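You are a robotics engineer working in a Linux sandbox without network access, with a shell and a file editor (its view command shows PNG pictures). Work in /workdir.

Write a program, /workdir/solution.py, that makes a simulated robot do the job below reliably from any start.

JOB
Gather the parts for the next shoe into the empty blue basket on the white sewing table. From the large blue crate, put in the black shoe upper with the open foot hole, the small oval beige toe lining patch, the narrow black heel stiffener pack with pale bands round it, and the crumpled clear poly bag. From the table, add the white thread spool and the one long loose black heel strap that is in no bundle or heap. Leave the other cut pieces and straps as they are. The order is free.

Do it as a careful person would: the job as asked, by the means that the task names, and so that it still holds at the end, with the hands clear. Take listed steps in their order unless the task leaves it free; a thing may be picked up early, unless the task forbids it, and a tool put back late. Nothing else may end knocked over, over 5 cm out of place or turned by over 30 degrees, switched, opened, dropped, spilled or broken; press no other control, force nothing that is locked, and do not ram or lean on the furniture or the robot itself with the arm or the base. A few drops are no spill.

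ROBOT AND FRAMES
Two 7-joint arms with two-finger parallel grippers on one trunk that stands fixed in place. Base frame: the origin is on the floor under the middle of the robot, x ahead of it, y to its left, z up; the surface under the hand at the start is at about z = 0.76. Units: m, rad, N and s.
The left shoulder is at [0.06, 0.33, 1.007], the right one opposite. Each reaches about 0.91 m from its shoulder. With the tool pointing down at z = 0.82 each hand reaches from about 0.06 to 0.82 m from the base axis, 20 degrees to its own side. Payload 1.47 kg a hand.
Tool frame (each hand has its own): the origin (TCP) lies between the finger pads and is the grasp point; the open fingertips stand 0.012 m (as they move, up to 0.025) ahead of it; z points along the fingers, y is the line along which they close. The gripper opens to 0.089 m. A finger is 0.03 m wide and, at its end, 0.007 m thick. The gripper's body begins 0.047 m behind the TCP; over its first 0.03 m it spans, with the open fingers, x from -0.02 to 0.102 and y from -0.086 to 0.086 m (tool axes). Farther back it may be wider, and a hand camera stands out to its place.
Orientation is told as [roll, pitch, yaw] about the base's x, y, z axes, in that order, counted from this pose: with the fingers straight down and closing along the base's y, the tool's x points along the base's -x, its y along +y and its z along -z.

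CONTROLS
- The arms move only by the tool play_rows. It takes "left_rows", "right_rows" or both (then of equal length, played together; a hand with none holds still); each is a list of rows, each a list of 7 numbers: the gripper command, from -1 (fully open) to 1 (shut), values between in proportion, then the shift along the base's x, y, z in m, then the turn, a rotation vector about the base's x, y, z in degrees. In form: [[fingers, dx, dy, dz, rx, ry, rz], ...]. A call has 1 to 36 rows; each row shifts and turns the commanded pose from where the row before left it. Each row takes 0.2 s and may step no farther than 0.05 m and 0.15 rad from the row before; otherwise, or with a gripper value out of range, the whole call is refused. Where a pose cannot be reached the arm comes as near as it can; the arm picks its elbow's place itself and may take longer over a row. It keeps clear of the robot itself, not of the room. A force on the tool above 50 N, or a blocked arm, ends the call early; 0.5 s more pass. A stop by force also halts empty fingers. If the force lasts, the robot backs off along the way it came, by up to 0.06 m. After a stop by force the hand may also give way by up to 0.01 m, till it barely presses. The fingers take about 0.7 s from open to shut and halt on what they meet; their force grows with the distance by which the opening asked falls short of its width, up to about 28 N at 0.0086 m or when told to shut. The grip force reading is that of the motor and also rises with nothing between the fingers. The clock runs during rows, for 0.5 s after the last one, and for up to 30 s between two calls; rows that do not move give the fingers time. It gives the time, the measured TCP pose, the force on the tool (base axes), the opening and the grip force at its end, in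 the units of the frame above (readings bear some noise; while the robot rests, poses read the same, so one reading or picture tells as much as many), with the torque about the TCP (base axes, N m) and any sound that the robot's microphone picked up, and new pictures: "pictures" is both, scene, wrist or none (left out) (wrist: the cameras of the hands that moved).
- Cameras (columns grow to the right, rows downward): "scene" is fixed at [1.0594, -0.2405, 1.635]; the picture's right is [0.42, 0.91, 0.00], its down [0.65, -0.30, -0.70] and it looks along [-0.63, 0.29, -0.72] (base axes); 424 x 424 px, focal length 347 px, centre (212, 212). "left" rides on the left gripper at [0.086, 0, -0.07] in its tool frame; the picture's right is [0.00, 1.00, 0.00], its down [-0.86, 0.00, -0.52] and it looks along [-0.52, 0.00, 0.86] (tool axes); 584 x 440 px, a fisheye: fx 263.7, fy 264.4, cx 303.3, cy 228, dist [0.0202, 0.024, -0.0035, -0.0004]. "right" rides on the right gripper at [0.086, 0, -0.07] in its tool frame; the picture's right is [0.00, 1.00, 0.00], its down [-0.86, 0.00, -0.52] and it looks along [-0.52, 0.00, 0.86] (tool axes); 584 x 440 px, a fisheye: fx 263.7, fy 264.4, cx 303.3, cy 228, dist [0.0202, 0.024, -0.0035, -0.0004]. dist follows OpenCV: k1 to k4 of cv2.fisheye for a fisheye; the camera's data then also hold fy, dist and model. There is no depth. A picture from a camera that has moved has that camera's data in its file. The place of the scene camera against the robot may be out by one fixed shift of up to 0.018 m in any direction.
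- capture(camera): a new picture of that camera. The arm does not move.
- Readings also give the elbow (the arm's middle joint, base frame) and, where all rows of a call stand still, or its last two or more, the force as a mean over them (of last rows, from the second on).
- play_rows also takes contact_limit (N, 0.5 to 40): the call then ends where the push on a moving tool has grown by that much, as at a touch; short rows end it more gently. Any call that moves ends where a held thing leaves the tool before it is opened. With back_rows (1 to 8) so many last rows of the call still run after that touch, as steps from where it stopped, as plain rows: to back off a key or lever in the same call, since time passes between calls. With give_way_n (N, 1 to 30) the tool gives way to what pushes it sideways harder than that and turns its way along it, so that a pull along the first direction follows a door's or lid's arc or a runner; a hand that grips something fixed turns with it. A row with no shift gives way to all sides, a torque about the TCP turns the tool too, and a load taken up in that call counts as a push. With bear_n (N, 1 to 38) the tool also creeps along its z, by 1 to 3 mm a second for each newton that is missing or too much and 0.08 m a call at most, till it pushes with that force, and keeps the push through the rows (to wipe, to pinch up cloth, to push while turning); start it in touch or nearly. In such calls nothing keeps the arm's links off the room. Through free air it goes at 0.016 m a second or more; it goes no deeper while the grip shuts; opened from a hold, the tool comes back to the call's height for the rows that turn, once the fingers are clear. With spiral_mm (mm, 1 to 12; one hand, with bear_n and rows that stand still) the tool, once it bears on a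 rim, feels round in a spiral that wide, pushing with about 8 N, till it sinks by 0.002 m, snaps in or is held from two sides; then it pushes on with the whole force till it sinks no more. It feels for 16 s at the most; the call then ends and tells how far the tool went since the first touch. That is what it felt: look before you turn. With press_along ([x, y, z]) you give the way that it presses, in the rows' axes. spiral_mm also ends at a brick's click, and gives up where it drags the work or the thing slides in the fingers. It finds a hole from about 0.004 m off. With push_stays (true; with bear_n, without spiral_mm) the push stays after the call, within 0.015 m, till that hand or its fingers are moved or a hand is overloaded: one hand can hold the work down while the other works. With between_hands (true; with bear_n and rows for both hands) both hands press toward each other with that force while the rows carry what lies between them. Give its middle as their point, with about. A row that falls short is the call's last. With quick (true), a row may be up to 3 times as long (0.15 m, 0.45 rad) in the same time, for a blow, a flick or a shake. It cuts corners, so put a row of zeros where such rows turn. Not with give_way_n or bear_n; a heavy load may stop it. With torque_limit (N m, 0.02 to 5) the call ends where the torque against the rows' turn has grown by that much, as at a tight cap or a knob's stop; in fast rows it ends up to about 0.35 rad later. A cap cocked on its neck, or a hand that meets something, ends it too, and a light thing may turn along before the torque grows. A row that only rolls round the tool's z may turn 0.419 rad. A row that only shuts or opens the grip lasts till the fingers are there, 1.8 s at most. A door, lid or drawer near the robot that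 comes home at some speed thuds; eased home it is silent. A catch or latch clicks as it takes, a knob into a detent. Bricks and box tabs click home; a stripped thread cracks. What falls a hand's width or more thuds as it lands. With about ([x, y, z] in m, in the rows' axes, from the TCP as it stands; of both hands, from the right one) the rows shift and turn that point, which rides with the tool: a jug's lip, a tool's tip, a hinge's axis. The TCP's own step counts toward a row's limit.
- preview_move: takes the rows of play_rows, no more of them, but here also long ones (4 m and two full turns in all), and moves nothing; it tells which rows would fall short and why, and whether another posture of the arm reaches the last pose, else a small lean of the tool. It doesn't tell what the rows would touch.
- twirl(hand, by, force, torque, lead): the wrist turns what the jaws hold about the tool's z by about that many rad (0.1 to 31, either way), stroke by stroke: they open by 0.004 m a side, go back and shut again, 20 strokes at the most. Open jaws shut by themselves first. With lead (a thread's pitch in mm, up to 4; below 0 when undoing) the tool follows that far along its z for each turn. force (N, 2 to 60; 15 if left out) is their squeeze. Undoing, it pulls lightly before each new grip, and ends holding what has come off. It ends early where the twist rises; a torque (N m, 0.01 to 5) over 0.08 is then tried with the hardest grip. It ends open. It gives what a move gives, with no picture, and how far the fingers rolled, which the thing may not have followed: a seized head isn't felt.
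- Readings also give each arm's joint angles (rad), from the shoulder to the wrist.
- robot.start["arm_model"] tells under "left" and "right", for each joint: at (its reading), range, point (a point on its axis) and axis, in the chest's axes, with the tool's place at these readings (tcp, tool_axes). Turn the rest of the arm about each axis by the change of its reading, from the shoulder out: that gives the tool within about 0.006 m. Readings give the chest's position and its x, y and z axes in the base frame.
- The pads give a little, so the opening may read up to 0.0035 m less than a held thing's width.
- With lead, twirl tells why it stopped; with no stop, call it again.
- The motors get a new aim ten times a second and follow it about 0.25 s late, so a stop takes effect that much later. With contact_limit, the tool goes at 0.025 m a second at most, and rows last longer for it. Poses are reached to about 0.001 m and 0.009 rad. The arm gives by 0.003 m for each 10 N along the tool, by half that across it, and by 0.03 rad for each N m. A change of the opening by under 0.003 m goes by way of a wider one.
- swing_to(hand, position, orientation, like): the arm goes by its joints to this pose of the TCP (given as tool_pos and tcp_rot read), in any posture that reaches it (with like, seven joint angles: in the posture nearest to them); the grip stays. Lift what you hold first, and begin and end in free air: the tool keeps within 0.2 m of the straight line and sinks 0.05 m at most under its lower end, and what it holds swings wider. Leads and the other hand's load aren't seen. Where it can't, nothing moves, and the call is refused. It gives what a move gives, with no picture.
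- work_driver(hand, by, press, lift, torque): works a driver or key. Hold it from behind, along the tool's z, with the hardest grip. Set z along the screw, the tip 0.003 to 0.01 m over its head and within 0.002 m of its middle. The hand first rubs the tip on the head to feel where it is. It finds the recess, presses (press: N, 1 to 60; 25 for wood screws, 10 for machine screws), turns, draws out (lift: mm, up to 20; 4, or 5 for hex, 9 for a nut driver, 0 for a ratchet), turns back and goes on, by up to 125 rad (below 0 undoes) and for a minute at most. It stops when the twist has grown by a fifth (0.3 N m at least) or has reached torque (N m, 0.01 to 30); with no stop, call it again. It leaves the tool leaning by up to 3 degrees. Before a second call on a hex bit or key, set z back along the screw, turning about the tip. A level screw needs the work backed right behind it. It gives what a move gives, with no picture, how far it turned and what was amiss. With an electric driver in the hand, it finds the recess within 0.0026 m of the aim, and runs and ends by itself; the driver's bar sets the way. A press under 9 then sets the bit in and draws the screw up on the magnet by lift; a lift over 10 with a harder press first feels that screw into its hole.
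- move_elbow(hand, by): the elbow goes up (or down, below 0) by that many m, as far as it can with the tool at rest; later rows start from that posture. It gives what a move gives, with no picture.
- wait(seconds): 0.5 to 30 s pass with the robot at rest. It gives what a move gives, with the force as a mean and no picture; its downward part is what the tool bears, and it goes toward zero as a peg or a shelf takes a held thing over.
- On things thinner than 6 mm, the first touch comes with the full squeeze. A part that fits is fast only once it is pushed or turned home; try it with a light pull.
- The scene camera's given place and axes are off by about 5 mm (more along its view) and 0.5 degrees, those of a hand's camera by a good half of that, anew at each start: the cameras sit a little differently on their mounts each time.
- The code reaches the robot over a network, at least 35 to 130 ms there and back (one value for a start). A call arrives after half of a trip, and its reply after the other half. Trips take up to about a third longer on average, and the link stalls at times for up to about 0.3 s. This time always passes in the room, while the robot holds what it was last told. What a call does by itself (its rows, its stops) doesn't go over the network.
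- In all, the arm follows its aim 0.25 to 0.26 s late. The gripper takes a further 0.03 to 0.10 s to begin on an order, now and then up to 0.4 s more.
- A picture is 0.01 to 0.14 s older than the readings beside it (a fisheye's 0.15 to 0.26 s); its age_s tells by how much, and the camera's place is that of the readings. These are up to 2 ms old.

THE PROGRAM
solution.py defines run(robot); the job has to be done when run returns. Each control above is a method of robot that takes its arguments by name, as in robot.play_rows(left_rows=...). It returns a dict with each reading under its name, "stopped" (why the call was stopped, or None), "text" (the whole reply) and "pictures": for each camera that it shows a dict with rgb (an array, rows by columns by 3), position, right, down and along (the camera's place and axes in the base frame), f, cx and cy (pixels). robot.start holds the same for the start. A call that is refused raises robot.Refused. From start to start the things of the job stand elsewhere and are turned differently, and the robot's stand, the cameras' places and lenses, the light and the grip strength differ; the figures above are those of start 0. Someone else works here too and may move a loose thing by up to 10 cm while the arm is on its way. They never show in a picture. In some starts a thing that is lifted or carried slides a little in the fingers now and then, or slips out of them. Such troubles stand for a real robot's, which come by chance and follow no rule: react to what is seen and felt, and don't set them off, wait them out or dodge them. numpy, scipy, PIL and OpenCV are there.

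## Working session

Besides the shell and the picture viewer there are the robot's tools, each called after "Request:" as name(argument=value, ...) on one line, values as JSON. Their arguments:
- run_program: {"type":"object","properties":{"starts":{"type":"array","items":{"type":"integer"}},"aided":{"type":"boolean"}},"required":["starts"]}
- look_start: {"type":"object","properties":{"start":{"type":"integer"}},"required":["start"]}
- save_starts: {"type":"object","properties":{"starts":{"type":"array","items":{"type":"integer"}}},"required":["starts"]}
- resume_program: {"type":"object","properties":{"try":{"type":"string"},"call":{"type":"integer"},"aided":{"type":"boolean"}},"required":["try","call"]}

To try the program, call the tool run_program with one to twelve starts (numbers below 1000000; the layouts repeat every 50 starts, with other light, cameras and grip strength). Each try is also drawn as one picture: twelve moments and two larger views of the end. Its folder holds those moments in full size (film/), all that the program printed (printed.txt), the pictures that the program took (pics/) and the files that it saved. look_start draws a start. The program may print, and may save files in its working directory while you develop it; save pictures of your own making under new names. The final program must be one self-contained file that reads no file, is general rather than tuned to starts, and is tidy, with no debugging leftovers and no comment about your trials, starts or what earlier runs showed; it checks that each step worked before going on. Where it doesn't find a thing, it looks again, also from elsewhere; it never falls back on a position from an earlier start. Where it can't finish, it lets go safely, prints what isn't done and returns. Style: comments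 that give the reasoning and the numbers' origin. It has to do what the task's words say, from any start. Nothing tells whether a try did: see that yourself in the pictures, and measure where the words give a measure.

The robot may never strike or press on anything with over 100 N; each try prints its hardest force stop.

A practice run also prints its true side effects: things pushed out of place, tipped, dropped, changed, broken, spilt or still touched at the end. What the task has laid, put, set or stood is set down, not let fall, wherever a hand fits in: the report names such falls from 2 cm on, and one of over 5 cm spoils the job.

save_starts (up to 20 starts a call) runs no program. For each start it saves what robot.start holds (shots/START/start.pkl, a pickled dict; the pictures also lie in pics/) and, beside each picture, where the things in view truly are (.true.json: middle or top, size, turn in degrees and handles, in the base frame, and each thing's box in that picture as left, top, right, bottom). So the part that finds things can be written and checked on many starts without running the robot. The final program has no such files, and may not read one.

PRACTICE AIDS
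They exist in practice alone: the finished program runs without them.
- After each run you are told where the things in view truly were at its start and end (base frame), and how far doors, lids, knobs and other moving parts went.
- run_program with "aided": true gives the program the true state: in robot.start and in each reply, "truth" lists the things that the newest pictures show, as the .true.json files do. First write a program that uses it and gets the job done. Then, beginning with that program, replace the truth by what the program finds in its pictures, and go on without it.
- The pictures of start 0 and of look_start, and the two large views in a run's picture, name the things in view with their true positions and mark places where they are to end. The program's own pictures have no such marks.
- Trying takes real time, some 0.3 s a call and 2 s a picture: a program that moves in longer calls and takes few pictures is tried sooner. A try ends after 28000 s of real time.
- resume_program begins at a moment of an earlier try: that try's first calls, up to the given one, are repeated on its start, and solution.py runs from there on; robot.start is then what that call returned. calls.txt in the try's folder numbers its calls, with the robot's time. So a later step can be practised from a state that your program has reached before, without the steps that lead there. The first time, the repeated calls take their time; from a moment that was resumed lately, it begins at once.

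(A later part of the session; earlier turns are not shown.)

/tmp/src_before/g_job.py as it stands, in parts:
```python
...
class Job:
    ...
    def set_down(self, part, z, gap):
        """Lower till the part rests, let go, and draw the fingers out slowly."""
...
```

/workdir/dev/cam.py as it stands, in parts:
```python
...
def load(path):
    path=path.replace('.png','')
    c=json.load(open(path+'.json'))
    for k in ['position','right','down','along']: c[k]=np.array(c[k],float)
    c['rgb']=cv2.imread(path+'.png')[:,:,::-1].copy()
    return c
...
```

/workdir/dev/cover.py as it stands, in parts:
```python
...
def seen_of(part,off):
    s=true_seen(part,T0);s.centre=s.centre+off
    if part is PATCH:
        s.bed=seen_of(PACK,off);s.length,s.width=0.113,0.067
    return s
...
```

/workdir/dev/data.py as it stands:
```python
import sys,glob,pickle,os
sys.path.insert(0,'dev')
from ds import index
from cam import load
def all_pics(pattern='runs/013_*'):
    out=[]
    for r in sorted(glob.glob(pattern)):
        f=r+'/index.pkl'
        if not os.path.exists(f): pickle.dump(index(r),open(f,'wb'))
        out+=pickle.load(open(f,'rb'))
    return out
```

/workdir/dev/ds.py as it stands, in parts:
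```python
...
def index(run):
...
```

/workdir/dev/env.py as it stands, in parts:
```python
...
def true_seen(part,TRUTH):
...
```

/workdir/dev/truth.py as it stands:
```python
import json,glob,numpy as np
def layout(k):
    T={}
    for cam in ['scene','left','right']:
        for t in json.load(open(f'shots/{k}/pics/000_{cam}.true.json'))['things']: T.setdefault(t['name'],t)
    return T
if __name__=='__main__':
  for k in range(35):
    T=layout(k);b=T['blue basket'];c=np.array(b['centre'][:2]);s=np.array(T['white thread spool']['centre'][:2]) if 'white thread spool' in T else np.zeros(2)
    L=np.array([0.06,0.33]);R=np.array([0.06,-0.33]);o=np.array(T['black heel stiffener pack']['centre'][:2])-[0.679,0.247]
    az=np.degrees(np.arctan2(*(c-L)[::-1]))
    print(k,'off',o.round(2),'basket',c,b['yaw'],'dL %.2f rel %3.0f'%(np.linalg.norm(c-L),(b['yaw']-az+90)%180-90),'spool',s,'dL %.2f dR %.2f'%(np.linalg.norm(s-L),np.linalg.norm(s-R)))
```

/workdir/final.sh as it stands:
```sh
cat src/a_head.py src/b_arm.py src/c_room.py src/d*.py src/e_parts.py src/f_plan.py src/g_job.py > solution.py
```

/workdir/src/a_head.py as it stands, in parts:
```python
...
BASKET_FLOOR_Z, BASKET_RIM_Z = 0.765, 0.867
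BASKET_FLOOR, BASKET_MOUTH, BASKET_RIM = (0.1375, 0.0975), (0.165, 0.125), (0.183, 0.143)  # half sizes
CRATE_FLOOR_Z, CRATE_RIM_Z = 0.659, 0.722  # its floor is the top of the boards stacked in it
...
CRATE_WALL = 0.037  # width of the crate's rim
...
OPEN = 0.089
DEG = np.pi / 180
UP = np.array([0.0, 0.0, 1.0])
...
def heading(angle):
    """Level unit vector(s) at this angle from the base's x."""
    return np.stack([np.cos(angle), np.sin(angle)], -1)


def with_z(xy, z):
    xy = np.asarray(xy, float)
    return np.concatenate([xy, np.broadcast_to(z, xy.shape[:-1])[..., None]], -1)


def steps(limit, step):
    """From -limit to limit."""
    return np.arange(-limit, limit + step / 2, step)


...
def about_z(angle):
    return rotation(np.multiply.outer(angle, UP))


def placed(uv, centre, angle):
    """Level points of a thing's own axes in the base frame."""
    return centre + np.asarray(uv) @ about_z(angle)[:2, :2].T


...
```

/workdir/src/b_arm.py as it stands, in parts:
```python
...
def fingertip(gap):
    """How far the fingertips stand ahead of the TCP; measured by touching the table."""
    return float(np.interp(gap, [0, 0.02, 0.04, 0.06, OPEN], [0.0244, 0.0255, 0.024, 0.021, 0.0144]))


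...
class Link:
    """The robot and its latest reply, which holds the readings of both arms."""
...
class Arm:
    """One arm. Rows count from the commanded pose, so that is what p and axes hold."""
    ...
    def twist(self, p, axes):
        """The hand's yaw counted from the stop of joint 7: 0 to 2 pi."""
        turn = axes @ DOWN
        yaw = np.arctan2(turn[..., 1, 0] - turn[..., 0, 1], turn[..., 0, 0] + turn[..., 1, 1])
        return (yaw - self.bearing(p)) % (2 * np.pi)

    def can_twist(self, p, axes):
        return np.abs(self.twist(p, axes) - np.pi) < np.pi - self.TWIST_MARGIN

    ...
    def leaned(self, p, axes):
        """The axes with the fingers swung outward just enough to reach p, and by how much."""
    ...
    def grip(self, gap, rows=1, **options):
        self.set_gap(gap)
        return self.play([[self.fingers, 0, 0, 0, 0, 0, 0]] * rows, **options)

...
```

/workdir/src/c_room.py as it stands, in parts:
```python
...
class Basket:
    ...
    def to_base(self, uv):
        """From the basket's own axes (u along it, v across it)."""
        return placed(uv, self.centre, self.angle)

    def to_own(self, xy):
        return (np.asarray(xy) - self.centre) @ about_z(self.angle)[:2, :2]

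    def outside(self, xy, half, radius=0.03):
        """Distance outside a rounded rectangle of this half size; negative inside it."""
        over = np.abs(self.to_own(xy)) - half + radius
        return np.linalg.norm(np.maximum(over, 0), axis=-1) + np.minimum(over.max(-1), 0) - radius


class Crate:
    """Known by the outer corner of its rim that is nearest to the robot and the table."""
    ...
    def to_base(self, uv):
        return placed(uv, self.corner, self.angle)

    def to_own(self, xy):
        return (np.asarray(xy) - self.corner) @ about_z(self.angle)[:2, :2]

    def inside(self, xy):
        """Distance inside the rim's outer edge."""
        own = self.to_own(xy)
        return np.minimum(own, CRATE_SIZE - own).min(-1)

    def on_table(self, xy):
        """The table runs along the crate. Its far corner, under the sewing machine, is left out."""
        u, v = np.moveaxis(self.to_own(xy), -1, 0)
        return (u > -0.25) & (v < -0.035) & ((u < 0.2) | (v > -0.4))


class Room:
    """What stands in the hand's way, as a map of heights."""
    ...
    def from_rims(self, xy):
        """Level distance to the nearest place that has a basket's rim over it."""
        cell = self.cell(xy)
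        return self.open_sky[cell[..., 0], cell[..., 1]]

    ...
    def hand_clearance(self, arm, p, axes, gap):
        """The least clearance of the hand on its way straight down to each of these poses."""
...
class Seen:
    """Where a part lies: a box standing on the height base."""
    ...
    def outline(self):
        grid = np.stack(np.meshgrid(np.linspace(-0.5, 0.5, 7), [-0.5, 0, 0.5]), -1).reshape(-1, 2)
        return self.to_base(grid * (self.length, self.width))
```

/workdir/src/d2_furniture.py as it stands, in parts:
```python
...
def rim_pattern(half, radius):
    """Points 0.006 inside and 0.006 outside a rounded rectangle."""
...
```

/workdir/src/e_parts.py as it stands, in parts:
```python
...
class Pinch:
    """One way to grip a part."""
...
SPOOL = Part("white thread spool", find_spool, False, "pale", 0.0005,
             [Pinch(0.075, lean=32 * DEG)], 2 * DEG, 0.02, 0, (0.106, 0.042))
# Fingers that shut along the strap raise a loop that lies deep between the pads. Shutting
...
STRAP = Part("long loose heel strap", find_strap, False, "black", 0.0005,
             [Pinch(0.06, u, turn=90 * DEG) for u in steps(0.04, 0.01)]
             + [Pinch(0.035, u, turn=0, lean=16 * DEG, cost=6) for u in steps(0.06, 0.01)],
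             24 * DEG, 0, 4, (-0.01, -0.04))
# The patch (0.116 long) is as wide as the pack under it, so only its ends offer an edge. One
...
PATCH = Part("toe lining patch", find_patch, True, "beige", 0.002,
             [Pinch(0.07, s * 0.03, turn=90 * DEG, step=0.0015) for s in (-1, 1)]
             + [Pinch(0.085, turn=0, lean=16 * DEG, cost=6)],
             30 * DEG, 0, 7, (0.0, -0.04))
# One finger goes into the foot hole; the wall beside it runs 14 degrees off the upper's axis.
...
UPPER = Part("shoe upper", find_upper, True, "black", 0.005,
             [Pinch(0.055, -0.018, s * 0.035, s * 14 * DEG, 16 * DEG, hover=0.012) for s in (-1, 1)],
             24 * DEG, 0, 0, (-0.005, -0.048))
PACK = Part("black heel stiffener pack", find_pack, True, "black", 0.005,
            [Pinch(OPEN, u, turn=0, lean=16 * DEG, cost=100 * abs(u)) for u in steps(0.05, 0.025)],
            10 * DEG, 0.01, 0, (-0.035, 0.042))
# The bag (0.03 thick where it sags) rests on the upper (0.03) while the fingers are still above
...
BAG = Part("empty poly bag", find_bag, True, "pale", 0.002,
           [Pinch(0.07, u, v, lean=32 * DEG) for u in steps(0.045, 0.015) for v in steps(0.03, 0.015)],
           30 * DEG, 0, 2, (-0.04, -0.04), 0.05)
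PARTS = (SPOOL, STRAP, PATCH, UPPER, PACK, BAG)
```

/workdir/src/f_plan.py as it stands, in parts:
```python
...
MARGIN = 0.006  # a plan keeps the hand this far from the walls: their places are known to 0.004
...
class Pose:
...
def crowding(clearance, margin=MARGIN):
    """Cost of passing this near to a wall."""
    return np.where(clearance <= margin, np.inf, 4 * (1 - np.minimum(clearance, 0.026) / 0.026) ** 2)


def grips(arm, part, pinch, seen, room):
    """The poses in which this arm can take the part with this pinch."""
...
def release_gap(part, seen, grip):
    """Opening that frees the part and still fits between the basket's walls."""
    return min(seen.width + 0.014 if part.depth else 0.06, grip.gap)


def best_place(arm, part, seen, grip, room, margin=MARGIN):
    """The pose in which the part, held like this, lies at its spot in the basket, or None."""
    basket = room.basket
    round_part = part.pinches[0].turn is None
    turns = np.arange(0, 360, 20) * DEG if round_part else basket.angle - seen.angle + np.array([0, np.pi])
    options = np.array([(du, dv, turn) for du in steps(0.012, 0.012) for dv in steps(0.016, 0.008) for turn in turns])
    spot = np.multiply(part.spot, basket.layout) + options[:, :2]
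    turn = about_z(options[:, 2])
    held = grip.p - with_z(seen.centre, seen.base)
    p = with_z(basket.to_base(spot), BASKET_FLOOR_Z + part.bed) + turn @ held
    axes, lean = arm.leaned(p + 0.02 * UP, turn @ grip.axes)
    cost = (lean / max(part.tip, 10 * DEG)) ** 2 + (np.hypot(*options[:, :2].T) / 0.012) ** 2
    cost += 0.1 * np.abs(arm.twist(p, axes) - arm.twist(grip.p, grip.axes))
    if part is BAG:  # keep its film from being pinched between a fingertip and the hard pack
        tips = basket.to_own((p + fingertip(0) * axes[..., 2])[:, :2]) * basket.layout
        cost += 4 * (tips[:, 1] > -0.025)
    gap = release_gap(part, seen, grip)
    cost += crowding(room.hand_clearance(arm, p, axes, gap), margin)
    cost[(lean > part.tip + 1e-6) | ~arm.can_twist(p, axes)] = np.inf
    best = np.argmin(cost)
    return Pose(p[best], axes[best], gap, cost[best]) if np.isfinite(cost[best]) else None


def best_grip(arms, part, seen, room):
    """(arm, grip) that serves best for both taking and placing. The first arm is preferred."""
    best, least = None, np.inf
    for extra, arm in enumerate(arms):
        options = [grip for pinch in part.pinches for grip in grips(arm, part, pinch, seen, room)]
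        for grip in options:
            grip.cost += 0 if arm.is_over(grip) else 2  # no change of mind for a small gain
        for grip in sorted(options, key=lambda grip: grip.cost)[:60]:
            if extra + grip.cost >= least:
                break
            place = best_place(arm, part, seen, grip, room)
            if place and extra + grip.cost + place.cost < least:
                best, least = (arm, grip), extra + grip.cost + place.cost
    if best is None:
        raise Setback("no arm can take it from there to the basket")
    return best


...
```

```bash
cd /workdir && cat > /tmp/a.py <<'E'
__name__='x';exec(open('dev/cover.py').read())
d=[];e=[]
for k in range(35):
    T=layout(k);b=T['blue basket'];B=Basket(b['centre'][:2],b['yaw']*DEG);off=np.array(T[PACK.name]['centre'][:2])-[0.679,0.247]
    d.append((round(float(B.outside(np.array(T[SPOOL.name]['centre'][:2]),BASKET_RIM,0.047)),3),k))
    e.append((round(float(B.outside(seen_of(STRAP,off).outline(),BASKET_RIM,0.047).min()),3),k))
print(sorted(d)[:10]);print(sorted(e)[:10])
for p in PARTS: s=seen_of(p,np.zeros(2));print(p.name,s.centre.round(3),round(s.angle/DEG),round(s.length,3),round(s.width,3),s.base,s.top)
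E
python3 /tmp/a.py; cat dev/jumps.py | head -20; cat dev/inject.py | head -70
```

```text
[(0.043, 22), (0.058, 4), (0.064, 5), (0.069, 11), (0.075, 20), (0.075, 28), (0.076, 16), (0.08, 6), (0.091, 9), (0.091, 23)]
[(-0.062, 3), (-0.024, 10), (-0.016, 8), (-0.008, 5), (-0.005, 2), (-0.0, 22), (0.005, 12), (0.012, 4), (0.019, 14), (0.019, 26)]
white thread spool [0.516 0.049] -15 0.041 0.041 0.76 0.812
long loose heel strap [ 0.616 -0.004] 7 0.161 0.017 0.76 0.761
toe lining patch [0.649 0.244] 1 0.113 0.067 0.719 0.719
shoe upper [0.54 0.47] 75 0.21 0.095 0.659 0.691
black heel stiffener pack [0.679 0.247] 0 0.19 0.066 0.659 0.719
empty poly bag [0.776 0.331] 6 0.136 0.115 0.659 0.712
import json,glob,sys,numpy as np
N=['white thread spool','long loose heel strap','toe lining patch','shoe upper','black heel stiffener pack','empty poly bag','blue basket']
for r in sorted(glob.glob(sys.argv[1]+'/truth.jsonl')):
    last={};out=[]
    for l in open(r):
        d=json.loads(l)
        for t in d['truth'] or []:
            c=np.array(t['centre']);n=t['name']
            if n not in N: continue
            if n in last and np.linalg.norm(c-last[n])>0.02 and abs(c[2]-last[n][2])<0.01 and (n=='blue basket' or np.linalg.norm(c[:2]-last.get('blue basket',c)[:2])>0.13): out.append((n[:12],d['label'][:14],np.round(c-last[n],2)[:2].tolist()))
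            last[n]=c
    if out: print(r[5:-12],out)


# ======== temporary: makes the remembered basket wrong, as if it had been moved, and forces one shake
put_=Job.put;RNG=np.random.default_rng(5);gather_=Job.gather
def put(self,part,seen):
    a=RNG.uniform(0,6.28);self.basket.follow(Basket(self.basket.centre+RNG.uniform(0.03,0.09)*heading(a),self.basket.angle+RNG.uniform(-0.25,0.25)));log('   INJECT',self.basket.centre)
    put_(self,part,seen)
    if part in(UPPER,BAG): self.look_in_basket();self.shake_off()
Job.put=put
```

```bash
cd /workdir && cp -r src src_041 && cat > dev/cover.py <<'E'
"planning coverage over random basket poses: python3 dev/cover.py n seed mode part...   mode: 0 plain, 1 basket moved, 2 part moved"
exec(open('dev/env.py').read())
from truth import layout
class Rb: pass
r=Rb();r.start=pickle.load(open('shots/0/start.pkl','rb'));T0=layout(0);arms=Arm(Link(r),'left'),Arm(Link(r),'right')
def setup(off,c,ang):
    red=np.array([[0.76,0.3],[0.85,0.17],[1.2,0.3],[1.1,0.6],[0.9,0.55]])+off
    return Room(Basket(c,ang),Crate(off+(0.41,0.168),0.),red)
def seen_of(part,off):
    s=true_seen(part,T0);s.centre=s.centre+off
    if part is PATCH: s.bed=seen_of(PACK,off)
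    return s
def case(rng,mode):
    off=np.array([rng.choice([0,0,0.05]),rng.choice([-0.05,-0.05,0,0.05,0.1])])
    while True:
        c=off+(rng.uniform(0.32,0.46),rng.uniform(-0.35,0.0));ang=rng.uniform(0,np.pi)
        if mode==1: c=c+rng.uniform(0.04,0.1)*heading(rng.uniform(0,7))
        B=Basket(c,ang);foot=B.to_base(np.array([(1,1),(1,-1),(-1,1),(-1,-1)])*BASKET_FLOOR)-off
        if foot[:,0].min()>0.18 and foot[:,1].max()<0.135 and foot[:,0].max()<0.61: return off,setup(off,c,ang)
def sample(rng,part,off,room,mode):
    for _ in range(50):
        s=seen_of(part,off)
        s.centre=s.centre+rng.normal(0,0.002,2);s.angle+=rng.normal(0,0.03)
        if part is SPOOL: s.centre=off+(rng.uniform(0.51,0.73),rng.uniform(-0.07,0.09))
        if mode==2:
            d=rng.uniform(0.03,0.1)*heading(rng.uniform(0,7));s.centre=s.centre+d;s.angle+=rng.uniform(-0.4,0.4)
            if part is PATCH:
                s.bed=None;s.base=CRATE_FLOOR_Z;s.top=s.base+0.003
            if part.in_crate and (room.crate.inside(s.outline()).min()<CRATE_WALL or room.from_rims(s.centre)<0.01): continue
            if not part.in_crate and not room.crate.on_table(s.outline()).all(): continue
        if part is SPOOL and room.basket.outside(s.centre,BASKET_RIM,0.047)<0.04: continue
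        if part is STRAP and room.basket.outside(s.outline(),BASKET_FLOOR).min()<0: continue
        return s
if __name__=='__main__':
    n,seed,mode=map(int,sys.argv[1:4]);only=sys.argv[4:];rng=np.random.default_rng(seed)
    parts=[p for p in PARTS if not only or any(o in p.name for o in only)];fails={p.name:[] for p in parts};N={p.name:0 for p in parts};C={p.name:[] for p in parts};TT={p.name:[] for p in parts}
    for i in range(n):
        off,room=case(rng,mode)
        for part in parts:
            s=sample(rng,part,off,room,mode)
            if s is None: continue
            N[part.name]+=1;t=time.time()
            try:
                arm,g=best_grip(arms,part,s,room);C[part.name].append(g.cost+best_place(arm,part,s,g,room).cost)
            except Setback:
                ng=sum(len(grips(a,part,p,s,room)) for a in arms for p in part.pinches)
                fails[part.name].append((*room.basket.centre.round(3),round(room.basket.angle/DEG),'off',*off,'part',*(s.centre-off).round(3),round(s.angle/DEG),'grips',ng))
            TT[part.name].append(time.time()-t)
    for k,v in fails.items():
        print(k,len(v),'of',N[k],'(no grip: %d)'%sum(f[-1]==0 for f in v),'cost',np.percentile(C[k],[50,90,100]).round(1),'t max %.1f'%max(TT[k]))
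        for f in sorted(v,key=lambda f:f[1])[::max(1,len(v)//5)][:6]: print('    ',*f)
E
(python3 dev/cover.py 300 0 0 > /tmp/c0.txt & python3 dev/cover.py 300 1 1 > /tmp/c1.txt; wait); cat /tmp/c0.txt; echo; cat /tmp/c1.txt; python3 dev/cover.py 200 2 2
```

```text
white thread spool 5 of 300 (no grip: 5) cost [4.5 5.1 9.1] t max 0.9
     0.482 -0.16 169 off 0.05 -0.05 part 0.679 -0.066 -18 grips 0
     0.488 -0.09 22 off 0.05 0.0 part 0.678 -0.011 -14 grips 0
     0.438 -0.089 155 off 0.05 0.0 part 0.644 -0.035 -16 grips 0
     0.474 -0.087 46 off 0.05 -0.05 part 0.702 -0.001 -14 grips 0
     0.422 -0.028 157 off 0.0 0.0 part 0.69 -0.017 -14 grips 0
long loose heel strap 7 of 274 (no grip: 7) cost [ 2.3 10.1 14.1] t max 0.2
     0.48 -0.185 172 off 0.05 -0.05 part 0.615 -0.005 10 grips 0
     0.485 -0.162 169 off 0.05 -0.05 part 0.613 -0.004 5 grips 0
     0.482 -0.16 169 off 0.05 -0.05 part 0.615 -0.002 9 grips 0
     0.444 -0.129 64 off 0.0 0.0 part 0.616 -0.002 4 grips 0
     0.432 -0.106 175 off 0.0 0.0 part 0.621 -0.002 2 grips 0
     0.469 -0.1 175 off 0.05 0.0 part 0.616 -0.001 2 grips 0
toe lining patch 38 of 300 (no grip: 0) cost [3.3 4.  7. ] t max 0.0
     0.439 -0.399 85 off 0.05 -0.05 part 0.648 0.244 3 grips 2
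     0.393 -0.304 42 off 0.0 -0.05 part 0.651 0.243 2 grips 2
     0.405 -0.223 20 off 0.05 0.05 part 0.653 0.242 1 grips 2
     0.376 -0.158 43 off 0.0 0.1 part 0.65 0.243 2 grips 2
     0.43 -0.119 38 off 0.0 0.1 part 0.651 0.245 -1 grips 2
     0.474 -0.087 46 off 0.05 -0.05 part 0.65 0.243 2 grips 2
shoe upper 2 of 300 (no grip: 0) cost [3.3 3.6 6.1] t max 0.1
     0.474 -0.389 29 off 0.05 -0.05 part 0.542 0.473 74 grips 16
     0.475 -0.378 26 off 0.05 -0.05 part 0.541 0.467 75 grips 16
black heel stiffener pack 6 of 300 (no grip: 0) cost [ 6.1  6.5 10.6] t max 0.0
     0.474 -0.389 29 off 0.05 -0.05 part 0.678 0.25 1 grips 6
     0.433 -0.385 50 off 0.0 -0.05 part 0.677 0.25 -1 grips 7
     0.475 -0.378 26 off 0.05 -0.05 part 0.676 0.249 0 grips 7
     0.423 -0.373 28 off 0.0 -0.05 part 0.679 0.246 1 grips 7
     0.438 -0.355 24 off 0.0 -0.05 part 0.682 0.245 -1 grips 6
     0.498 -0.348 17 off 0.05 -0.05 part 0.679 0.247 0 grips 7
empty poly bag 0 of 300 (no grip: 0) cost [ 7.1  8.8 10.7] t max 0.1

white thread spool 8 of 300 (no grip: 7) cost [4.5 5.1 7.5] t max 0.9
     0.493 -0.193 13 off 0.05 -0.05 part 0.653 -0.035 -12 grips 0
     0.506 -0.132 179 off 0.05 -0.05 part 0.718 -0.021 -14 grips 0
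     0.461 -0.04 174 off 0.0 -0.05 part 0.726 0.047 -15 grips 1
     0.43 -0.008 53 off 0.0 0.05 part 0.691 -0.027 -16 grips 0
     0.485 -0.003 9 off 0.05 0.1 part 0.654 -0.051 -13 grips 0
     0.466 0.006 35 off 0.05 0.1 part 0.658 -0.047 -15 grips 0
long loose heel strap 3 of 267 (no grip: 3) cost [ 2.3 10.4 13.8] t max 0.3
     0.506 -0.217 82 off 0.05 -0.05 part 0.614 -0.006 7 grips 0
     0.504 -0.137 68 off 0.05 0.0 part 0.618 -0.001 7 grips 0
     0.443 -0.109 3 off 0.0 0.05 part 0.614 -0.007 5 grips 0
toe lining patch 42 of 300 (no grip: 0) cost [3.3 4.1 6.9] t max 0.0
     0.413 -0.474 17 off 0.0 -0.05 part 0.654 0.243 1 grips 2
     0.425 -0.394 28 off 0.05 0.0 part 0.65 0.239 0 grips 2
     0.458 -0.242 22 off 0.05 0.05 part 0.651 0.244 2 grips 2
     0.376 -0.188 36 off 0.0 0.0 part 0.649 0.242 2 grips 2
     0.453 -0.094 43 off 0.05 0.1 part 0.65 0.243 0 grips 2
     0.43 -0.008 53 off 0.0 0.05 part 0.65 0.245 2 grips 2
shoe upper 4 of 300 (no grip: 0) cost [3.4 3.5 7.6] t max 0.1
     0.413 -0.474 17 off 0.0 -0.05 part 0.541 0.47 75 grips 16
     0.371 -0.459 46 off 0.0 -0.05 part 0.538 0.467 76 grips 16
     0.455 -0.435 160 off 0.05 -0.05 part 0.537 0.471 72 grips 10
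     0.431 -0.407 18 off 0.0 -0.05 part 0.542 0.467 76 grips 16
black heel stiffener pack 9 of 300 (no grip: 0) cost [6.1 6.5 9.2] t max 0.0
     0.413 -0.474 17 off 0.0 -0.05 part 0.676 0.246 -1 grips 7
     0.371 -0.459 46 off 0.0 -0.05 part 0.677 0.246 -1 grips 7
     0.455 -0.435 160 off 0.05 -0.05 part 0.677 0.245 -4 grips 7
     0.375 -0.423 5 off 0.0 -0.05 part 0.68 0.248 1 grips 6
     0.431 -0.407 18 off 0.0 -0.05 part 0.677 0.245 -1 grips 7
     0.425 -0.394 28 off 0.05 0.0 part 0.68 0.246 -1 grips 7
empty poly bag 2 of 300 (no grip: 0) cost [ 7.2  8.7 12.4] t max 0.3
     0.413 -0.474 17 off 0.0 -0.05 part 0.774 0.331 3 grips 22
     0.371 -0.459 46 off 0.0 -0.05 part 0.777 0.33 6 grips 12
white thread spool 3 of 200 (no grip: 3) cost [4.5 5.5 7.4] t max 0.9
     0.502 -0.108 63 off 0.05 0.05 part 0.687 -0.037 -7 grips 0
     0.457 -0.103 54 off 0.05 -0.05 part 0.671 0.037 -27 grips 0
     0.498 0.014 109 off 0.05 0.05 part 0.773 -0.052 -31 grips 0
long loose heel strap 5 of 200 (no grip: 5) cost [ 2.5 10.3 15.1] t max 0.1
     0.439 -0.235 47 off 0.0 -0.05 part 0.561 -0.008 -7 grips 0
     0.503 -0.209 9 off 0.05 -0.05 part 0.555 -0.011 19 grips 0
     0.419 -0.174 43 off 0.0 -0.05 part 0.551 0.027 -10 grips 0
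     0.418 -0.111 135 off 0.0 -0.05 part 0.574 -0.005 -14 grips 0
     0.502 -0.108 63 off 0.05 0.05 part 0.643 -0.042 -3 grips 0
toe lining patch 51 of 200 (no grip: 36) cost [ 2.9  5.3 13. ] t max 0.0
     0.38 -0.4 168 off 0.0 -0.05 part 0.622 0.265 3 grips 4
     0.415 -0.326 42 off 0.0 -0.05 part 0.71 0.302 8 grips 0
     0.419 -0.174 43 off 0.0 -0.05 part 0.716 0.263 18 grips 0
     0.428 -0.12 164 off 0.05 -0.05 part 0.716 0.305 -21 grips 0
     0.399 -0.039 145 off 0.0 0.1 part 0.722 0.257 6 grips 0
     0.362 0.081 20 off 0.0 0.1 part 0.739 0.257 15 grips 0
shoe upper 0 of 200 (no grip: 0) cost [3.2 3.5 4.6] t max 0.1
black heel stiffener pack 47 of 200 (no grip: 46) cost [ 4.6 12.3 14.4] t max 0.0
     0.417 -0.393 87 off 0.0 -0.05 part 0.754 0.279 -2 grips 0
     0.472 -0.268 103 off 0.05 0.05 part 0.728 0.262 -1 grips 0
     0.49 -0.175 27 off 0.05 -0.05 part 0.727 0.258 2 grips 0
     0.414 -0.118 90 off 0.05 -0.05 part 0.734 0.316 -14 grips 0
     0.405 -0.077 25 off 0.05 0.1 part 0.722 0.326 13 grips 0
     0.361 0.047 7 off 0.0 0.05 part 0.739 0.294 16 grips 0
empty poly bag 0 of 200 (no grip: 0) cost [3.2 5.3 9.9] t max 0.2
```

```bash
cd /workdir && python3 - <<'E'
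import re
p='src/f_plan.py';s=open(p).read()
old='''    round_part = part.pinches[0].turn is None
    turns = np.arange(0, 360, 20) * DEG if round_part else basket.angle - seen.angle + np.array([0, np.pi])
'''
new='''    long_part = part in (STRAP, UPPER, PACK)  # the others fit in any way round
    turns = basket.angle - seen.angle + np.array([0, np.pi]) if long_part else np.arange(0, 360, 20) * DEG
'''
assert old in s;open(p,'w').write(s.replace(old,new))
p='dev/cover.py';s=open(p).read()
old=s[s.index("    while True:\n        c=off"):s.index("def sample")]
new='''    while True:
        c=off+(rng.uniform(0.3,0.48),rng.uniform(-0.35,0.0));ang=rng.uniform(0,np.pi)
        rim=Basket(c,ang).to_base(rim_pattern(BASKET_RIM,0.047).mean(0))-off
        if rim[:,0].min()<0.16 or rim[:,0].max()>0.615 or rim[:,1].max()>0.175: continue
        if mode==1: c=c+rng.uniform(0.04,0.1)*heading(rng.uniform(0,7))
        B=Basket(c,ang);foot=B.to_base(np.array([(1,1),(1,-1),(-1,1),(-1,-1)])*BASKET_FLOOR)-off
        if foot[:,0].min()>0.16 and foot[:,1].max()<0.14 and foot[:,0].max()<0.63: return off,setup(off,c,ang)
'''
s=s.replace(old,new)
s=s.replace("s.centre=off+(rng.uniform(0.51,0.73),rng.uniform(-0.07,0.09))","s.centre=off+((rng.uniform(0.51,0.6),rng.uniform(-0.07,0.09)) if rng.random()<0.7 else (rng.uniform(0.68,0.735),rng.uniform(0.02,0.095)))")
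open(p,'w').write(s)
E
(python3 dev/cover.py 500 0 0 > /tmp/c0.txt & python3 dev/cover.py 500 1 1 > /tmp/c1.txt; wait); cat /tmp/c0.txt; echo; cat /tmp/c1.txt
```

```text
white thread spool 1 of 500 (no grip: 0) cost [4.4 5.  6.9] t max 0.8
     0.456 -0.083 45 off 0.05 -0.05 part 0.68 0.026 -16 grips 1
long loose heel strap 0 of 473 (no grip: 0) cost [ 2.3  9.9 14.3] t max 0.2
toe lining patch 5 of 500 (no grip: 0) cost [3.3 3.7 7.5] t max 0.1
     0.436 -0.399 171 off 0.05 -0.05 part 0.649 0.243 2 grips 2
     0.465 -0.389 180 off 0.05 -0.05 part 0.649 0.247 4 grips 2
     0.515 -0.388 88 off 0.05 -0.05 part 0.648 0.242 4 grips 2
     0.434 -0.387 39 off 0.05 -0.05 part 0.647 0.245 -1 grips 2
     0.428 -0.385 26 off 0.05 -0.05 part 0.647 0.244 2 grips 2
shoe upper 0 of 500 (no grip: 0) cost [3.3 3.5 7.8] t max 0.1
black heel stiffener pack 4 of 500 (no grip: 0) cost [ 6.1  6.5 12.6] t max 0.1
     0.465 -0.389 180 off 0.05 -0.05 part 0.68 0.246 1 grips 6
     0.434 -0.387 39 off 0.05 -0.05 part 0.68 0.249 -3 grips 6
     0.428 -0.385 26 off 0.05 -0.05 part 0.68 0.246 1 grips 7
     0.443 -0.381 53 off 0.05 -0.05 part 0.68 0.247 0 grips 6
empty poly bag 0 of 500 (no grip: 0) cost [ 7.2  8.7 13.2] t max 0.2

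white thread spool 6 of 500 (no grip: 5) cost [4.4 5.1 9. ] t max 0.9
     0.477 -0.176 76 off 0.0 -0.05 part 0.681 0.023 -15 grips 0
     0.557 -0.172 88 off 0.05 -0.05 part 0.688 0.069 -14 grips 0
     0.453 -0.144 73 off 0.0 -0.05 part 0.693 0.023 -16 grips 0
     0.492 -0.111 85 off 0.0 -0.05 part 0.72 0.075 -16 grips 1
     0.484 -0.088 2 off 0.0 -0.05 part 0.715 0.038 -14 grips 0
     0.506 -0.076 69 off 0.05 0.0 part 0.709 0.029 -13 grips 0
long loose heel strap 15 of 446 (no grip: 15) cost [ 2.3  4.2 14.9] t max 0.2
     0.508 -0.238 92 off 0.0 -0.05 part 0.616 -0.002 10 grips 0
     0.453 -0.212 179 off 0.0 -0.05 part 0.615 -0.004 2 grips 0
     0.458 -0.19 78 off 0.0 -0.05 part 0.617 -0.002 2 grips 0
     0.472 -0.167 77 off 0.0 0.0 part 0.617 -0.003 4 grips 0
     0.445 -0.108 160 off 0.0 0.0 part 0.615 -0.004 2 grips 0
toe lining patch 17 of 500 (no grip: 0) cost [3.3 3.9 9.3] t max 0.0
     0.421 -0.474 76 off 0.0 -0.05 part 0.647 0.242 1 grips 2
     0.435 -0.464 134 off 0.0 -0.05 part 0.65 0.245 3 grips 2
     0.392 -0.445 75 off 0.0 -0.05 part 0.65 0.24 0 grips 2
     0.469 -0.43 6 off 0.0 -0.05 part 0.648 0.247 1 grips 2
     0.457 -0.416 102 off 0.0 0.0 part 0.651 0.248 1 grips 2
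     0.499 -0.361 41 off 0.05 -0.05 part 0.65 0.245 0 grips 2
shoe upper 11 of 500 (no grip: 0) cost [3.3 3.6 6.6] t max 0.1
     0.421 -0.474 76 off 0.0 -0.05 part 0.539 0.468 74 grips 16
     0.443 -0.468 47 off 0.0 -0.05 part 0.541 0.468 74 grips 16
     0.403 -0.453 2 off 0.0 -0.05 part 0.538 0.469 75 grips 10
     0.375 -0.434 11 off 0.05 -0.05 part 0.541 0.47 76 grips 16
     0.433 -0.416 14 off 0.05 0.0 part 0.537 0.473 75 grips 10
     0.499 -0.361 41 off 0.05 -0.05 part 0.54 0.471 75 grips 10
black heel stiffener pack 16 of 500 (no grip: 0) cost [ 6.1  6.5 13.3] t max 0.0
     0.421 -0.474 76 off 0.0 -0.05 part 0.68 0.25 1 grips 6
     0.435 -0.464 134 off 0.0 -0.05 part 0.676 0.246 2 grips 7
     0.375 -0.434 11 off 0.05 -0.05 part 0.68 0.249 1 grips 5
     0.368 -0.41 45 off 0.0 0.0 part 0.678 0.248 3 grips 6
     0.436 -0.368 26 off 0.0 -0.05 part 0.679 0.244 -1 grips 7
     0.48 -0.36 23 off 0.05 -0.05 part 0.678 0.247 1 grips 6
empty poly bag 2 of 500 (no grip: 0) cost [ 7.3  8.9 20.1] t max 0.2
     0.443 -0.468 47 off 0.0 -0.05 part 0.773 0.328 5 grips 17
     0.403 -0.453 2 off 0.0 -0.05 part 0.781 0.33 11 grips 10
```

```bash
cd /workdir && python3 - <<'E'
p='src/f_plan.py';s=open(p).read()
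s=s.replace("cost = (lean / max(part.tip, 10 * DEG)) ** 2 +","cost = (2 * lean / part.tip) ** 2 +")
open(p,'w').write(s)
p='src/e_parts.py';s=open(p).read()
for a,b in (("[Pinch(0.075, lean=32 * DEG)], 2 * DEG,","[Pinch(0.075, lean=32 * DEG)], 8 * DEG,"),
("             24 * DEG, 0, 4, (-0.01, -0.04))","             48 * DEG, 0, 4, (-0.01, -0.04))"),
("             30 * DEG, 0, 7, (0.0, -0.04))","             48 * DEG, 0, 7, (0.0, -0.04))"),
("             24 * DEG, 0, 0, (-0.005, -0.048))","             48 * DEG, 0, 0, (-0.005, -0.048))"),
("            10 * DEG, 0.01, 0, (-0.035, 0.042))","            20 * DEG, 0.01, 0, (-0.035, 0.042))"),
("           30 * DEG, 0, 2, (-0.04, -0.04), 0.05)","           48 * DEG, 0, 2, (-0.04, -0.04), 0.05)")):
    assert a in s,a;s=s.replace(a,b)
open(p,'w').write(s)
E
(python3 dev/cover.py 500 0 0 > /tmp/c0.txt & python3 dev/cover.py 500 1 1 > /tmp/c1.txt; wait); cat /tmp/c0.txt; echo; cat /tmp/c1.txt
```

```text
white thread spool 1 of 500 (no grip: 0) cost [4.4 5.  6.9] t max 0.8
     0.456 -0.083 45 off 0.05 -0.05 part 0.68 0.026 -16 grips 1
long loose heel strap 0 of 473 (no grip: 0) cost [ 2.3  9.9 14.3] t max 0.2
toe lining patch 1 of 500 (no grip: 0) cost [3.3 3.8 7.2] t max 0.0
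     0.515 -0.388 88 off 0.05 -0.05 part 0.648 0.242 4 grips 2
shoe upper 0 of 500 (no grip: 0) cost [3.3 3.5 5.9] t max 0.0
black heel stiffener pack 4 of 500 (no grip: 0) cost [ 6.1  6.5 11.4] t max 0.0
     0.465 -0.389 180 off 0.05 -0.05 part 0.68 0.246 1 grips 6
     0.434 -0.387 39 off 0.05 -0.05 part 0.68 0.249 -3 grips 6
     0.428 -0.385 26 off 0.05 -0.05 part 0.68 0.246 1 grips 7
     0.443 -0.381 53 off 0.05 -0.05 part 0.68 0.247 0 grips 6
empty poly bag 0 of 500 (no grip: 0) cost [ 7.2  8.8 13.2] t max 0.1

white thread spool 6 of 500 (no grip: 5) cost [4.4 5.2 9.2] t max 0.9
     0.477 -0.176 76 off 0.0 -0.05 part 0.681 0.023 -15 grips 0
     0.557 -0.172 88 off 0.05 -0.05 part 0.688 0.069 -14 grips 0
     0.453 -0.144 73 off 0.0 -0.05 part 0.693 0.023 -16 grips 0
     0.492 -0.111 85 off 0.0 -0.05 part 0.72 0.075 -16 grips 1
     0.484 -0.088 2 off 0.0 -0.05 part 0.715 0.038 -14 grips 0
     0.506 -0.076 69 off 0.05 0.0 part 0.709 0.029 -13 grips 0
long loose heel strap 15 of 446 (no grip: 15) cost [ 2.3  4.2 14.9] t max 0.3
     0.508 -0.238 92 off 0.0 -0.05 part 0.616 -0.002 10 grips 0
     0.453 -0.212 179 off 0.0 -0.05 part 0.615 -0.004 2 grips 0
     0.458 -0.19 78 off 0.0 -0.05 part 0.617 -0.002 2 grips 0
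     0.472 -0.167 77 off 0.0 0.0 part 0.617 -0.003 4 grips 0
     0.445 -0.108 160 off 0.0 0.0 part 0.615 -0.004 2 grips 0
toe lining patch 9 of 500 (no grip: 0) cost [ 3.3  4.1 10.2] t max 0.0
     0.421 -0.474 76 off 0.0 -0.05 part 0.647 0.242 1 grips 2
     0.456 -0.473 113 off 0.0 -0.05 part 0.65 0.243 3 grips 2
     0.443 -0.468 47 off 0.0 -0.05 part 0.649 0.244 3 grips 2
     0.435 -0.464 134 off 0.0 -0.05 part 0.65 0.245 3 grips 2
     0.403 -0.453 2 off 0.0 -0.05 part 0.644 0.243 -1 grips 2
     0.396 -0.45 7 off 0.0 -0.05 part 0.653 0.246 3 grips 2
shoe upper 3 of 500 (no grip: 0) cost [ 3.3  3.6 10.7] t max 0.1
     0.456 -0.473 113 off 0.0 -0.05 part 0.538 0.471 77 grips 12
     0.443 -0.468 47 off 0.0 -0.05 part 0.541 0.468 74 grips 16
     0.403 -0.453 2 off 0.0 -0.05 part 0.538 0.469 75 grips 10
black heel stiffener pack 15 of 500 (no grip: 0) cost [ 6.1  6.5 13.3] t max 0.0
     0.421 -0.474 76 off 0.0 -0.05 part 0.68 0.25 1 grips 6
     0.403 -0.453 2 off 0.0 -0.05 part 0.681 0.246 0 grips 7
     0.469 -0.43 6 off 0.0 -0.05 part 0.678 0.245 -1 grips 7
     0.362 -0.397 15 off 0.0 -0.05 part 0.679 0.248 3 grips 6
     0.438 -0.366 32 off 0.0 -0.05 part 0.677 0.249 1 grips 7
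empty poly bag 1 of 500 (no grip: 0) cost [ 7.4  8.9 18.3] t max 0.2
     0.443 -0.468 47 off 0.0 -0.05 part 0.773 0.328 5 grips 17
```

```bash
cd /workdir && ls runs | wc -l; ls runs/*/truth.jsonl | wc -l; python3 dev/jumps.py 'runs/0*' 2>&1 | cut -c1-260 | tail -40
```

```text
137
112
008_start0 [('empty poly b', 'watch', [-0.01, 0.02])]
008_start15 [('empty poly b', 'watch', [-0.01, 0.02])]
008_start22 [('empty poly b', 'watch', [-0.01, 0.02])]
011_start18 [('long loose h', 'check long loo', [-0.2, -0.18]), ('empty poly b', 'check empty po', [0.0, -0.02])]
011_start3 [('blue basket', 'check long loo', [-0.07, -0.0]), ('long loose h', 'check long loo', [-0.07, -0.02])]
013_start109 [('empty poly b', 'watch', [-0.01, 0.02])]
013_start53 [('blue basket', 'check long loo', [0.03, -0.12]), ('long loose h', 'check long loo', [0.03, -0.03])]
013_start68 [('empty poly b', 'watch', [-0.01, 0.02]), ('empty poly b', 'check empty po', [0.01, -0.02])]
015_start53 [('blue basket', 'start', [0.03, 0.0])]
018_start51 [('black heel s', 'check', [-0.0, 0.02])]
019_start56 [('black heel s', 'check', [-0.08, 0.06])]
019_start57 [('white thread', 'check', [-0.05, -0.11]), ('blue basket', 'check', [-0.01, -0.02]), ('empty poly b', 'check', [-0.01, 0.02])]
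019_start58 [('white thread', 'check', [-0.11, -0.02]), ('black heel s', 'check', [-0.04, -0.0])]
019_start61 [('white thread', 'check', [-0.04, -0.06]), ('black heel s', 'check', [-0.02, 0.08]), ('empty poly b', 'check', [-0.0, 0.04])]
019_start62 [('white thread', 'check', [-0.11, -0.13]), ('black heel s', 'check', [-0.02, 0.0])]
019_start64 [('empty poly b', 'check', [-0.01, 0.02])]
019_start66 [('white thread', 'check', [-0.06, -0.08]), ('empty poly b', 'check', [-0.01, 0.02])]
019_start67 [('black heel s', 'search black h', [-0.15, -0.16]), ('white thread', 'check', [-0.06, -0.14])]
021_start58 [('black heel s', 'start', [-0.0, -0.02]), ('black heel s', 'start', [0.0, 0.02])]
022_start58 [('black heel s', 'start', [0.0, 0.02]), ('black heel s', 'start', [0.0, -0.04]), ('black heel s', 'start', [0.0, -0.04])]
027_start103 [('blue basket', 'start', [0.02, 0.0]), ('long loose h', 'start', [0.03, 0.0]), ('toe lining p', 'check', [-0.15, -0.05]), ('empty poly b', 'check', [-0.26, -0.03])]
027_start112 [('long loose h', 'check', [-0.05, -0.08]), ('shoe upper', 'check', [-0.03, -0.07])]
027_start116 [('long loose h', 'check', [-0.11, -0.1]), ('empty poly b', 'check', [-0.02, -0.01])]
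027_start117 [('long loose h', 'check', [-0.1, -0.11]), ('empty poly b', 'check', [-0.09, -0.07])]
027_start119 [('shoe upper', 'check', [-0.02, -0.06]), ('empty poly b', 'check', [-0.01, 0.02])]
027_start120 [('shoe upper', 'check', [0.01, 0.03])]
027_start123 [('long loose h', 'check', [-0.07, -0.12])]
```

```bash
cd /workdir && cp src_041/e_parts.py src/e_parts.py && sed -i 's|cost = (2 \* lean / part.tip) \*\* 2 +|cost = (lean / max(part.tip, 10 * DEG)) ** 2 +|' src/f_plan.py && diff -r src src_041; cat > /tmp/a.py <<'E'
__name__='x';exec(open('dev/cover.py').read())
def ng(part,pinches,s,room): return any(grips(a,part,p,s,room) for a in arms for p in pinches)
alts={STRAP.name:{'across 32':[Pinch(0.035,u,turn=0,lean=32*DEG) for u in steps(0.07,0.01)],
 'along 16':[Pinch(0.06,u,turn=90*DEG,lean=16*DEG) for u in steps(0.05,0.01)],
 'along 32':[Pinch(0.06,u,turn=90*DEG,lean=32*DEG) for u in steps(0.05,0.01)],
 'diag 32':[Pinch(0.045,u,turn=t*DEG,lean=32*DEG) for u in steps(0.06,0.01) for t in(-30,30)],
 'diag 45':[Pinch(0.05,u,turn=t*DEG,lean=32*DEG) for u in steps(0.06,0.01) for t in(-45,45)]},
 SPOOL.name:{'48':[Pinch(0.075,lean=48*DEG)],'narrow':[Pinch(0.06,lean=32*DEG)]},
 PATCH.name:{'across 32':[Pinch(0.085,turn=0,lean=32*DEG)],'along 16':[Pinch(0.07,s*0.03,turn=90*DEG,lean=16*DEG) for s in(-1,1)]},
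 PACK.name:{'32':[Pinch(OPEN,u,turn=0,lean=32*DEG) for u in steps(0.05,0.025)],'24':[Pinch(OPEN,u,turn=0,lean=24*DEG) for u in steps(0.05,0.025)]}}
for mode,parts,n in((1,(STRAP,SPOOL),500),(2,(STRAP,SPOOL,PATCH,PACK),250)):
    rng=np.random.default_rng(1);res={p.name:[0,0,{k:0 for k in alts[p.name]}] for p in parts}
    for i in range(n):
        off,room=case(rng,mode)
        for part in parts:
            s=sample(rng,part,off,room,mode)
            if s is None: continue
            R=res[part.name];R[0]+=1
            if not ng(part,part.pinches,s,room):
                R[1]+=1
                for k,v in alts[part.name].items(): R[2][k]+=ng(part,v,s,room)
    for k,v in res.items(): print(mode,k,v)
E
python3 /tmp/a.py
```

```text
diff -r src/f_plan.py src_041/f_plan.py
57,58c57,58
<     long_part = part in (STRAP, UPPER, PACK)  # the others fit in any way round
<     turns = basket.angle - seen.angle + np.array([0, np.pi]) if long_part else np.arange(0, 360, 20) * DEG
---
>     round_part = part.pinches[0].turn is None
>     turns = np.arange(0, 360, 20) * DEG if round_part else basket.angle - seen.angle + np.array([0, np.pi])
1 long loose heel strap [449, 15, {'across 32': 3, 'along 16': 0, 'along 32': 5, 'diag 32': 7, 'diag 45': 4}]
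1 white thread spool [500, 5, {'48': 1, 'narrow': 0}]
2 long loose heel strap [250, 4, {'across 32': 1, 'along 16': 0, 'along 32': 2, 'diag 32': 3, 'diag 45': 4}]
2 white thread spool [250, 3, {'48': 2, 'narrow': 0}]
2 toe lining patch [250, 54, {'across 32': 2, 'along 16': 11}]
2 black heel stiffener pack [250, 37, {'32': 31, '24': 9}]
```

```bash
cd /workdir && cat > /tmp/a.py <<'E'
__name__='x';exec(open('dev/cover.py').read())
def ng(part,pinches,s,room): return any(grips(a,part,p,s,room) for a in arms[:1] for p in pinches)
alt=[Pinch(0.07,s*0.03,turn=90*DEG,lean=16*DEG) for s in(-1,1)]
alt2=[Pinch(0.085,turn=0,lean=32*DEG)]
alt3=[Pinch(0.07,s*0.03,turn=90*DEG,lean=32*DEG) for s in(-1,1)]
alt4=[Pinch(0.05,lean=32*DEG)]
for off in((0,0),(0.05,-0.05)):
  off=np.array(off);room=setup(off,(0.38,-0.2),0.);print(off,'x from 0.55 to 0.77')
  for y in np.arange(0.36,0.22,-0.02):
    row=[]
    for ang in(0,45,90):
      line=''
      for x in np.arange(0.55,0.78,0.02):
        s=Seen(off+(x,y),ang*DEG,0.113,0.067,CRATE_FLOOR_Z,CRATE_FLOOR_Z+0.003)
        line+=' ' if room.crate.inside(s.outline()).min()<CRATE_WALL-0.01 else '.' if ng(PATCH,PATCH.pinches,s,room) else 'a' if ng(PATCH,alt,s,room) else 'b' if ng(PATCH,alt2,s,room) else 'c' if ng(PATCH,alt3,s,room) else 'd' if ng(PATCH,alt4,s,room) else '#'
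      row.append(line)
    print('%.2f'%y,' | '.join(row))
E
python3 /tmp/a.py
```

```text
[0 0] x from 0.55 to 0.77
0.36 .........cd# | .........ac# | ........cdd#
0.34 .........c## | .........c## | .......bcd##
0.32 ........cdd# | .........ad# | .......cddd#
0.30 .........d## | .........c## | .......cdd##
0.28 ........c### | ........cc## | .......cd###
0.26 .........### | .......cd### | .......bd###
0.24 ..........## |              |             
[ 0.05 -0.05] x from 0.55 to 0.77
0.36 .........cd# | .........ac# | ........cdd#
0.34 .........d## | .........ac# | .......bcd##
0.32 ........cd## | .........c## | .......cdd##
0.30 .........d## | .........c## | .......cdd##
0.28 ........d### | ........c### | .......dd###
0.26 .........### | .......dd### | .......cd###
0.24 .........### |              |             
```

```bash
cd /workdir && python3 - <<'E'
p='src/f_plan.py';s=open(p).read()
old=s[s.index("def best_place("):s.index("def best_grip(")]
new='''def set_down(arm, part, seen, grip, room, spot, angle, margin):
    """The pose in which the part, held like this, lies near this spot, or None."""
    long_part = part in (STRAP, UPPER, PACK)  # these lie along that angle; the others fit any way round
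    turns = angle - seen.angle + np.array([0, np.pi]) if long_part else np.arange(0, 360, 20) * DEG
    options = np.array([(du, dv, turn) for du in steps(0.012, 0.012) for dv in steps(0.016, 0.008) for turn in turns])
    turn = about_z(options[:, 2])
    p = spot + with_z(placed(options[:, :2], 0, angle), 0.0) + turn @ (grip.p - with_z(seen.centre, seen.base))
    axes, lean = arm.leaned(p + 0.02 * UP, turn @ grip.axes)
    cost = (lean / max(part.tip, 10 * DEG)) ** 2 + (np.hypot(*options[:, :2].T) / 0.012) ** 2
    cost += 0.1 * np.abs(arm.twist(p, axes) - arm.twist(grip.p, grip.axes))
    if part is BAG:  # keep its film from being pinched between a fingertip and the hard pack
        tips = room.basket.to_own((p + fingertip(0) * axes[..., 2])[:, :2]) * room.basket.layout
        cost += 4 * (tips[:, 1] > -0.025)
    gap = release_gap(part, seen, grip)
    cost += crowding(room.hand_clearance(arm, p, axes, gap), margin)
    cost[(lean > part.tip + 1e-6) | ~arm.can_twist(p, axes)] = np.inf
    best = np.argmin(cost)
    return Pose(p[best], axes[best], gap, cost[best]) if np.isfinite(cost[best]) else None


def best_place(arm, part, seen, grip, room, margin=MARGIN):
    """The pose in which the part goes to its spot in the basket, or None.

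    Only the left arm reaches into the crate. If the basket stands too far off for that arm, the
    part goes onto the table between the two, where the next search finds it for the right arm.
    """
    basket, crate = room.basket, room.crate
    spot = with_z(basket.to_base(np.multiply(part.spot, basket.layout)), BASKET_FLOOR_Z + part.bed)
    place = set_down(arm, part, seen, grip, room, spot, basket.angle, margin)
    space = -crate.to_own(basket.centre)[1]  # 0.22 for the basket and 0.11 on either side of the part
    if place is None and crate.inside(seen.centre) > 0 and space > 0.44:
        spot = with_z(crate.to_base((-0.03, (0.22 - space) / 2)), BASKET_FLOOR_Z)
        place = set_down(arm, part, seen, grip, room, spot, crate.angle, margin)
        if place:
            place.cost += 20  # more than any direct way costs
    return place


'''
open(p,'w').write(s.replace(old,new))
p='src/e_parts.py';s=open(p).read()
a="[Pinch(OPEN, u, turn=0, lean=16 * DEG, cost=100 * abs(u))";assert a in s
open(p,'w').write(s.replace(a,"[Pinch(OPEN, u, turn=0, lean=32 * DEG, cost=100 * abs(u))"))
E
(python3 dev/cover.py 500 0 0 patch upper pack bag > /tmp/c0.txt & python3 dev/cover.py 500 1 1 patch upper pack bag > /tmp/c1.txt; wait); cat /tmp/c0.txt; echo; cat /tmp/c1.txt; python3 dev/cover.py 200 2 2 pack; cat dev/drop.py | head -40
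```

```text
toe lining patch 0 of 500 (no grip: 0) cost [ 3.3  3.8 23.2] t max 0.0
shoe upper 0 of 500 (no grip: 0) cost [3.3 3.5 5.9] t max 0.1
black heel stiffener pack 0 of 500 (no grip: 0) cost [ 6.1  6.5 25.2] t max 0.0
empty poly bag 0 of 500 (no grip: 0) cost [ 7.3  8.8 11.9] t max 0.1

toe lining patch 0 of 500 (no grip: 0) cost [ 3.3  3.8 23.5] t max 0.0
shoe upper 0 of 500 (no grip: 0) cost [ 3.3  3.5 23.1] t max 0.1
black heel stiffener pack 1 of 500 (no grip: 1) cost [ 6.1  6.5 25.3] t max 0.0
     0.469 0.132 2 off 0.0 0.1 part 0.679 0.248 1 grips 0
empty poly bag 0 of 500 (no grip: 0) cost [ 7.2  8.8 32.4] t max 0.3
black heel stiffener pack 10 of 200 (no grip: 5) cost [ 6.9 12.5 29.6] t max 0.0
     0.417 -0.257 88 off 0.0 0.0 part 0.743 0.317 15 grips 1
     0.375 -0.246 161 off 0.0 -0.05 part 0.764 0.271 8 grips 1
     0.442 -0.115 103 off 0.0 -0.05 part 0.76 0.251 -5 grips 0
     0.436 -0.1 139 off 0.05 0.05 part 0.774 0.253 -7 grips 1
     0.407 -0.087 174 off 0.0 -0.05 part 0.754 0.257 1 grips 0


# ======== temporary: lets each part go once somewhere on its way
put_=Job.put;DROPPED=set();RNG=[None]
def put(self,part,seen):
    if RNG[0] is None: RNG[0]=np.random.default_rng(int(self.robot.start['pictures']['left']['rgb'].sum())%100000)
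    if part.name in DROPPED or not any(k in part.name for k in DROP): return put_(self,part,seen)
    DROPPED.add(part.name);arm=self.worker;play=arm.play;f=RNG[0].uniform(0.3,0.85)
    def cut(rows,**o):
        arm.play=play;n=int(len(rows)*f);play(rows[:n]);log('   DROP',part.name,round(f,2),arm.p);arm.grip(0.088);arm.grip(0.088,rows=3);arm.grip(0);raise Setback('dropped on purpose')
    arm.play=cut;return put_(self,part,seen)
Job.put=put
DROP=['strap','patch','upper','bag']
```

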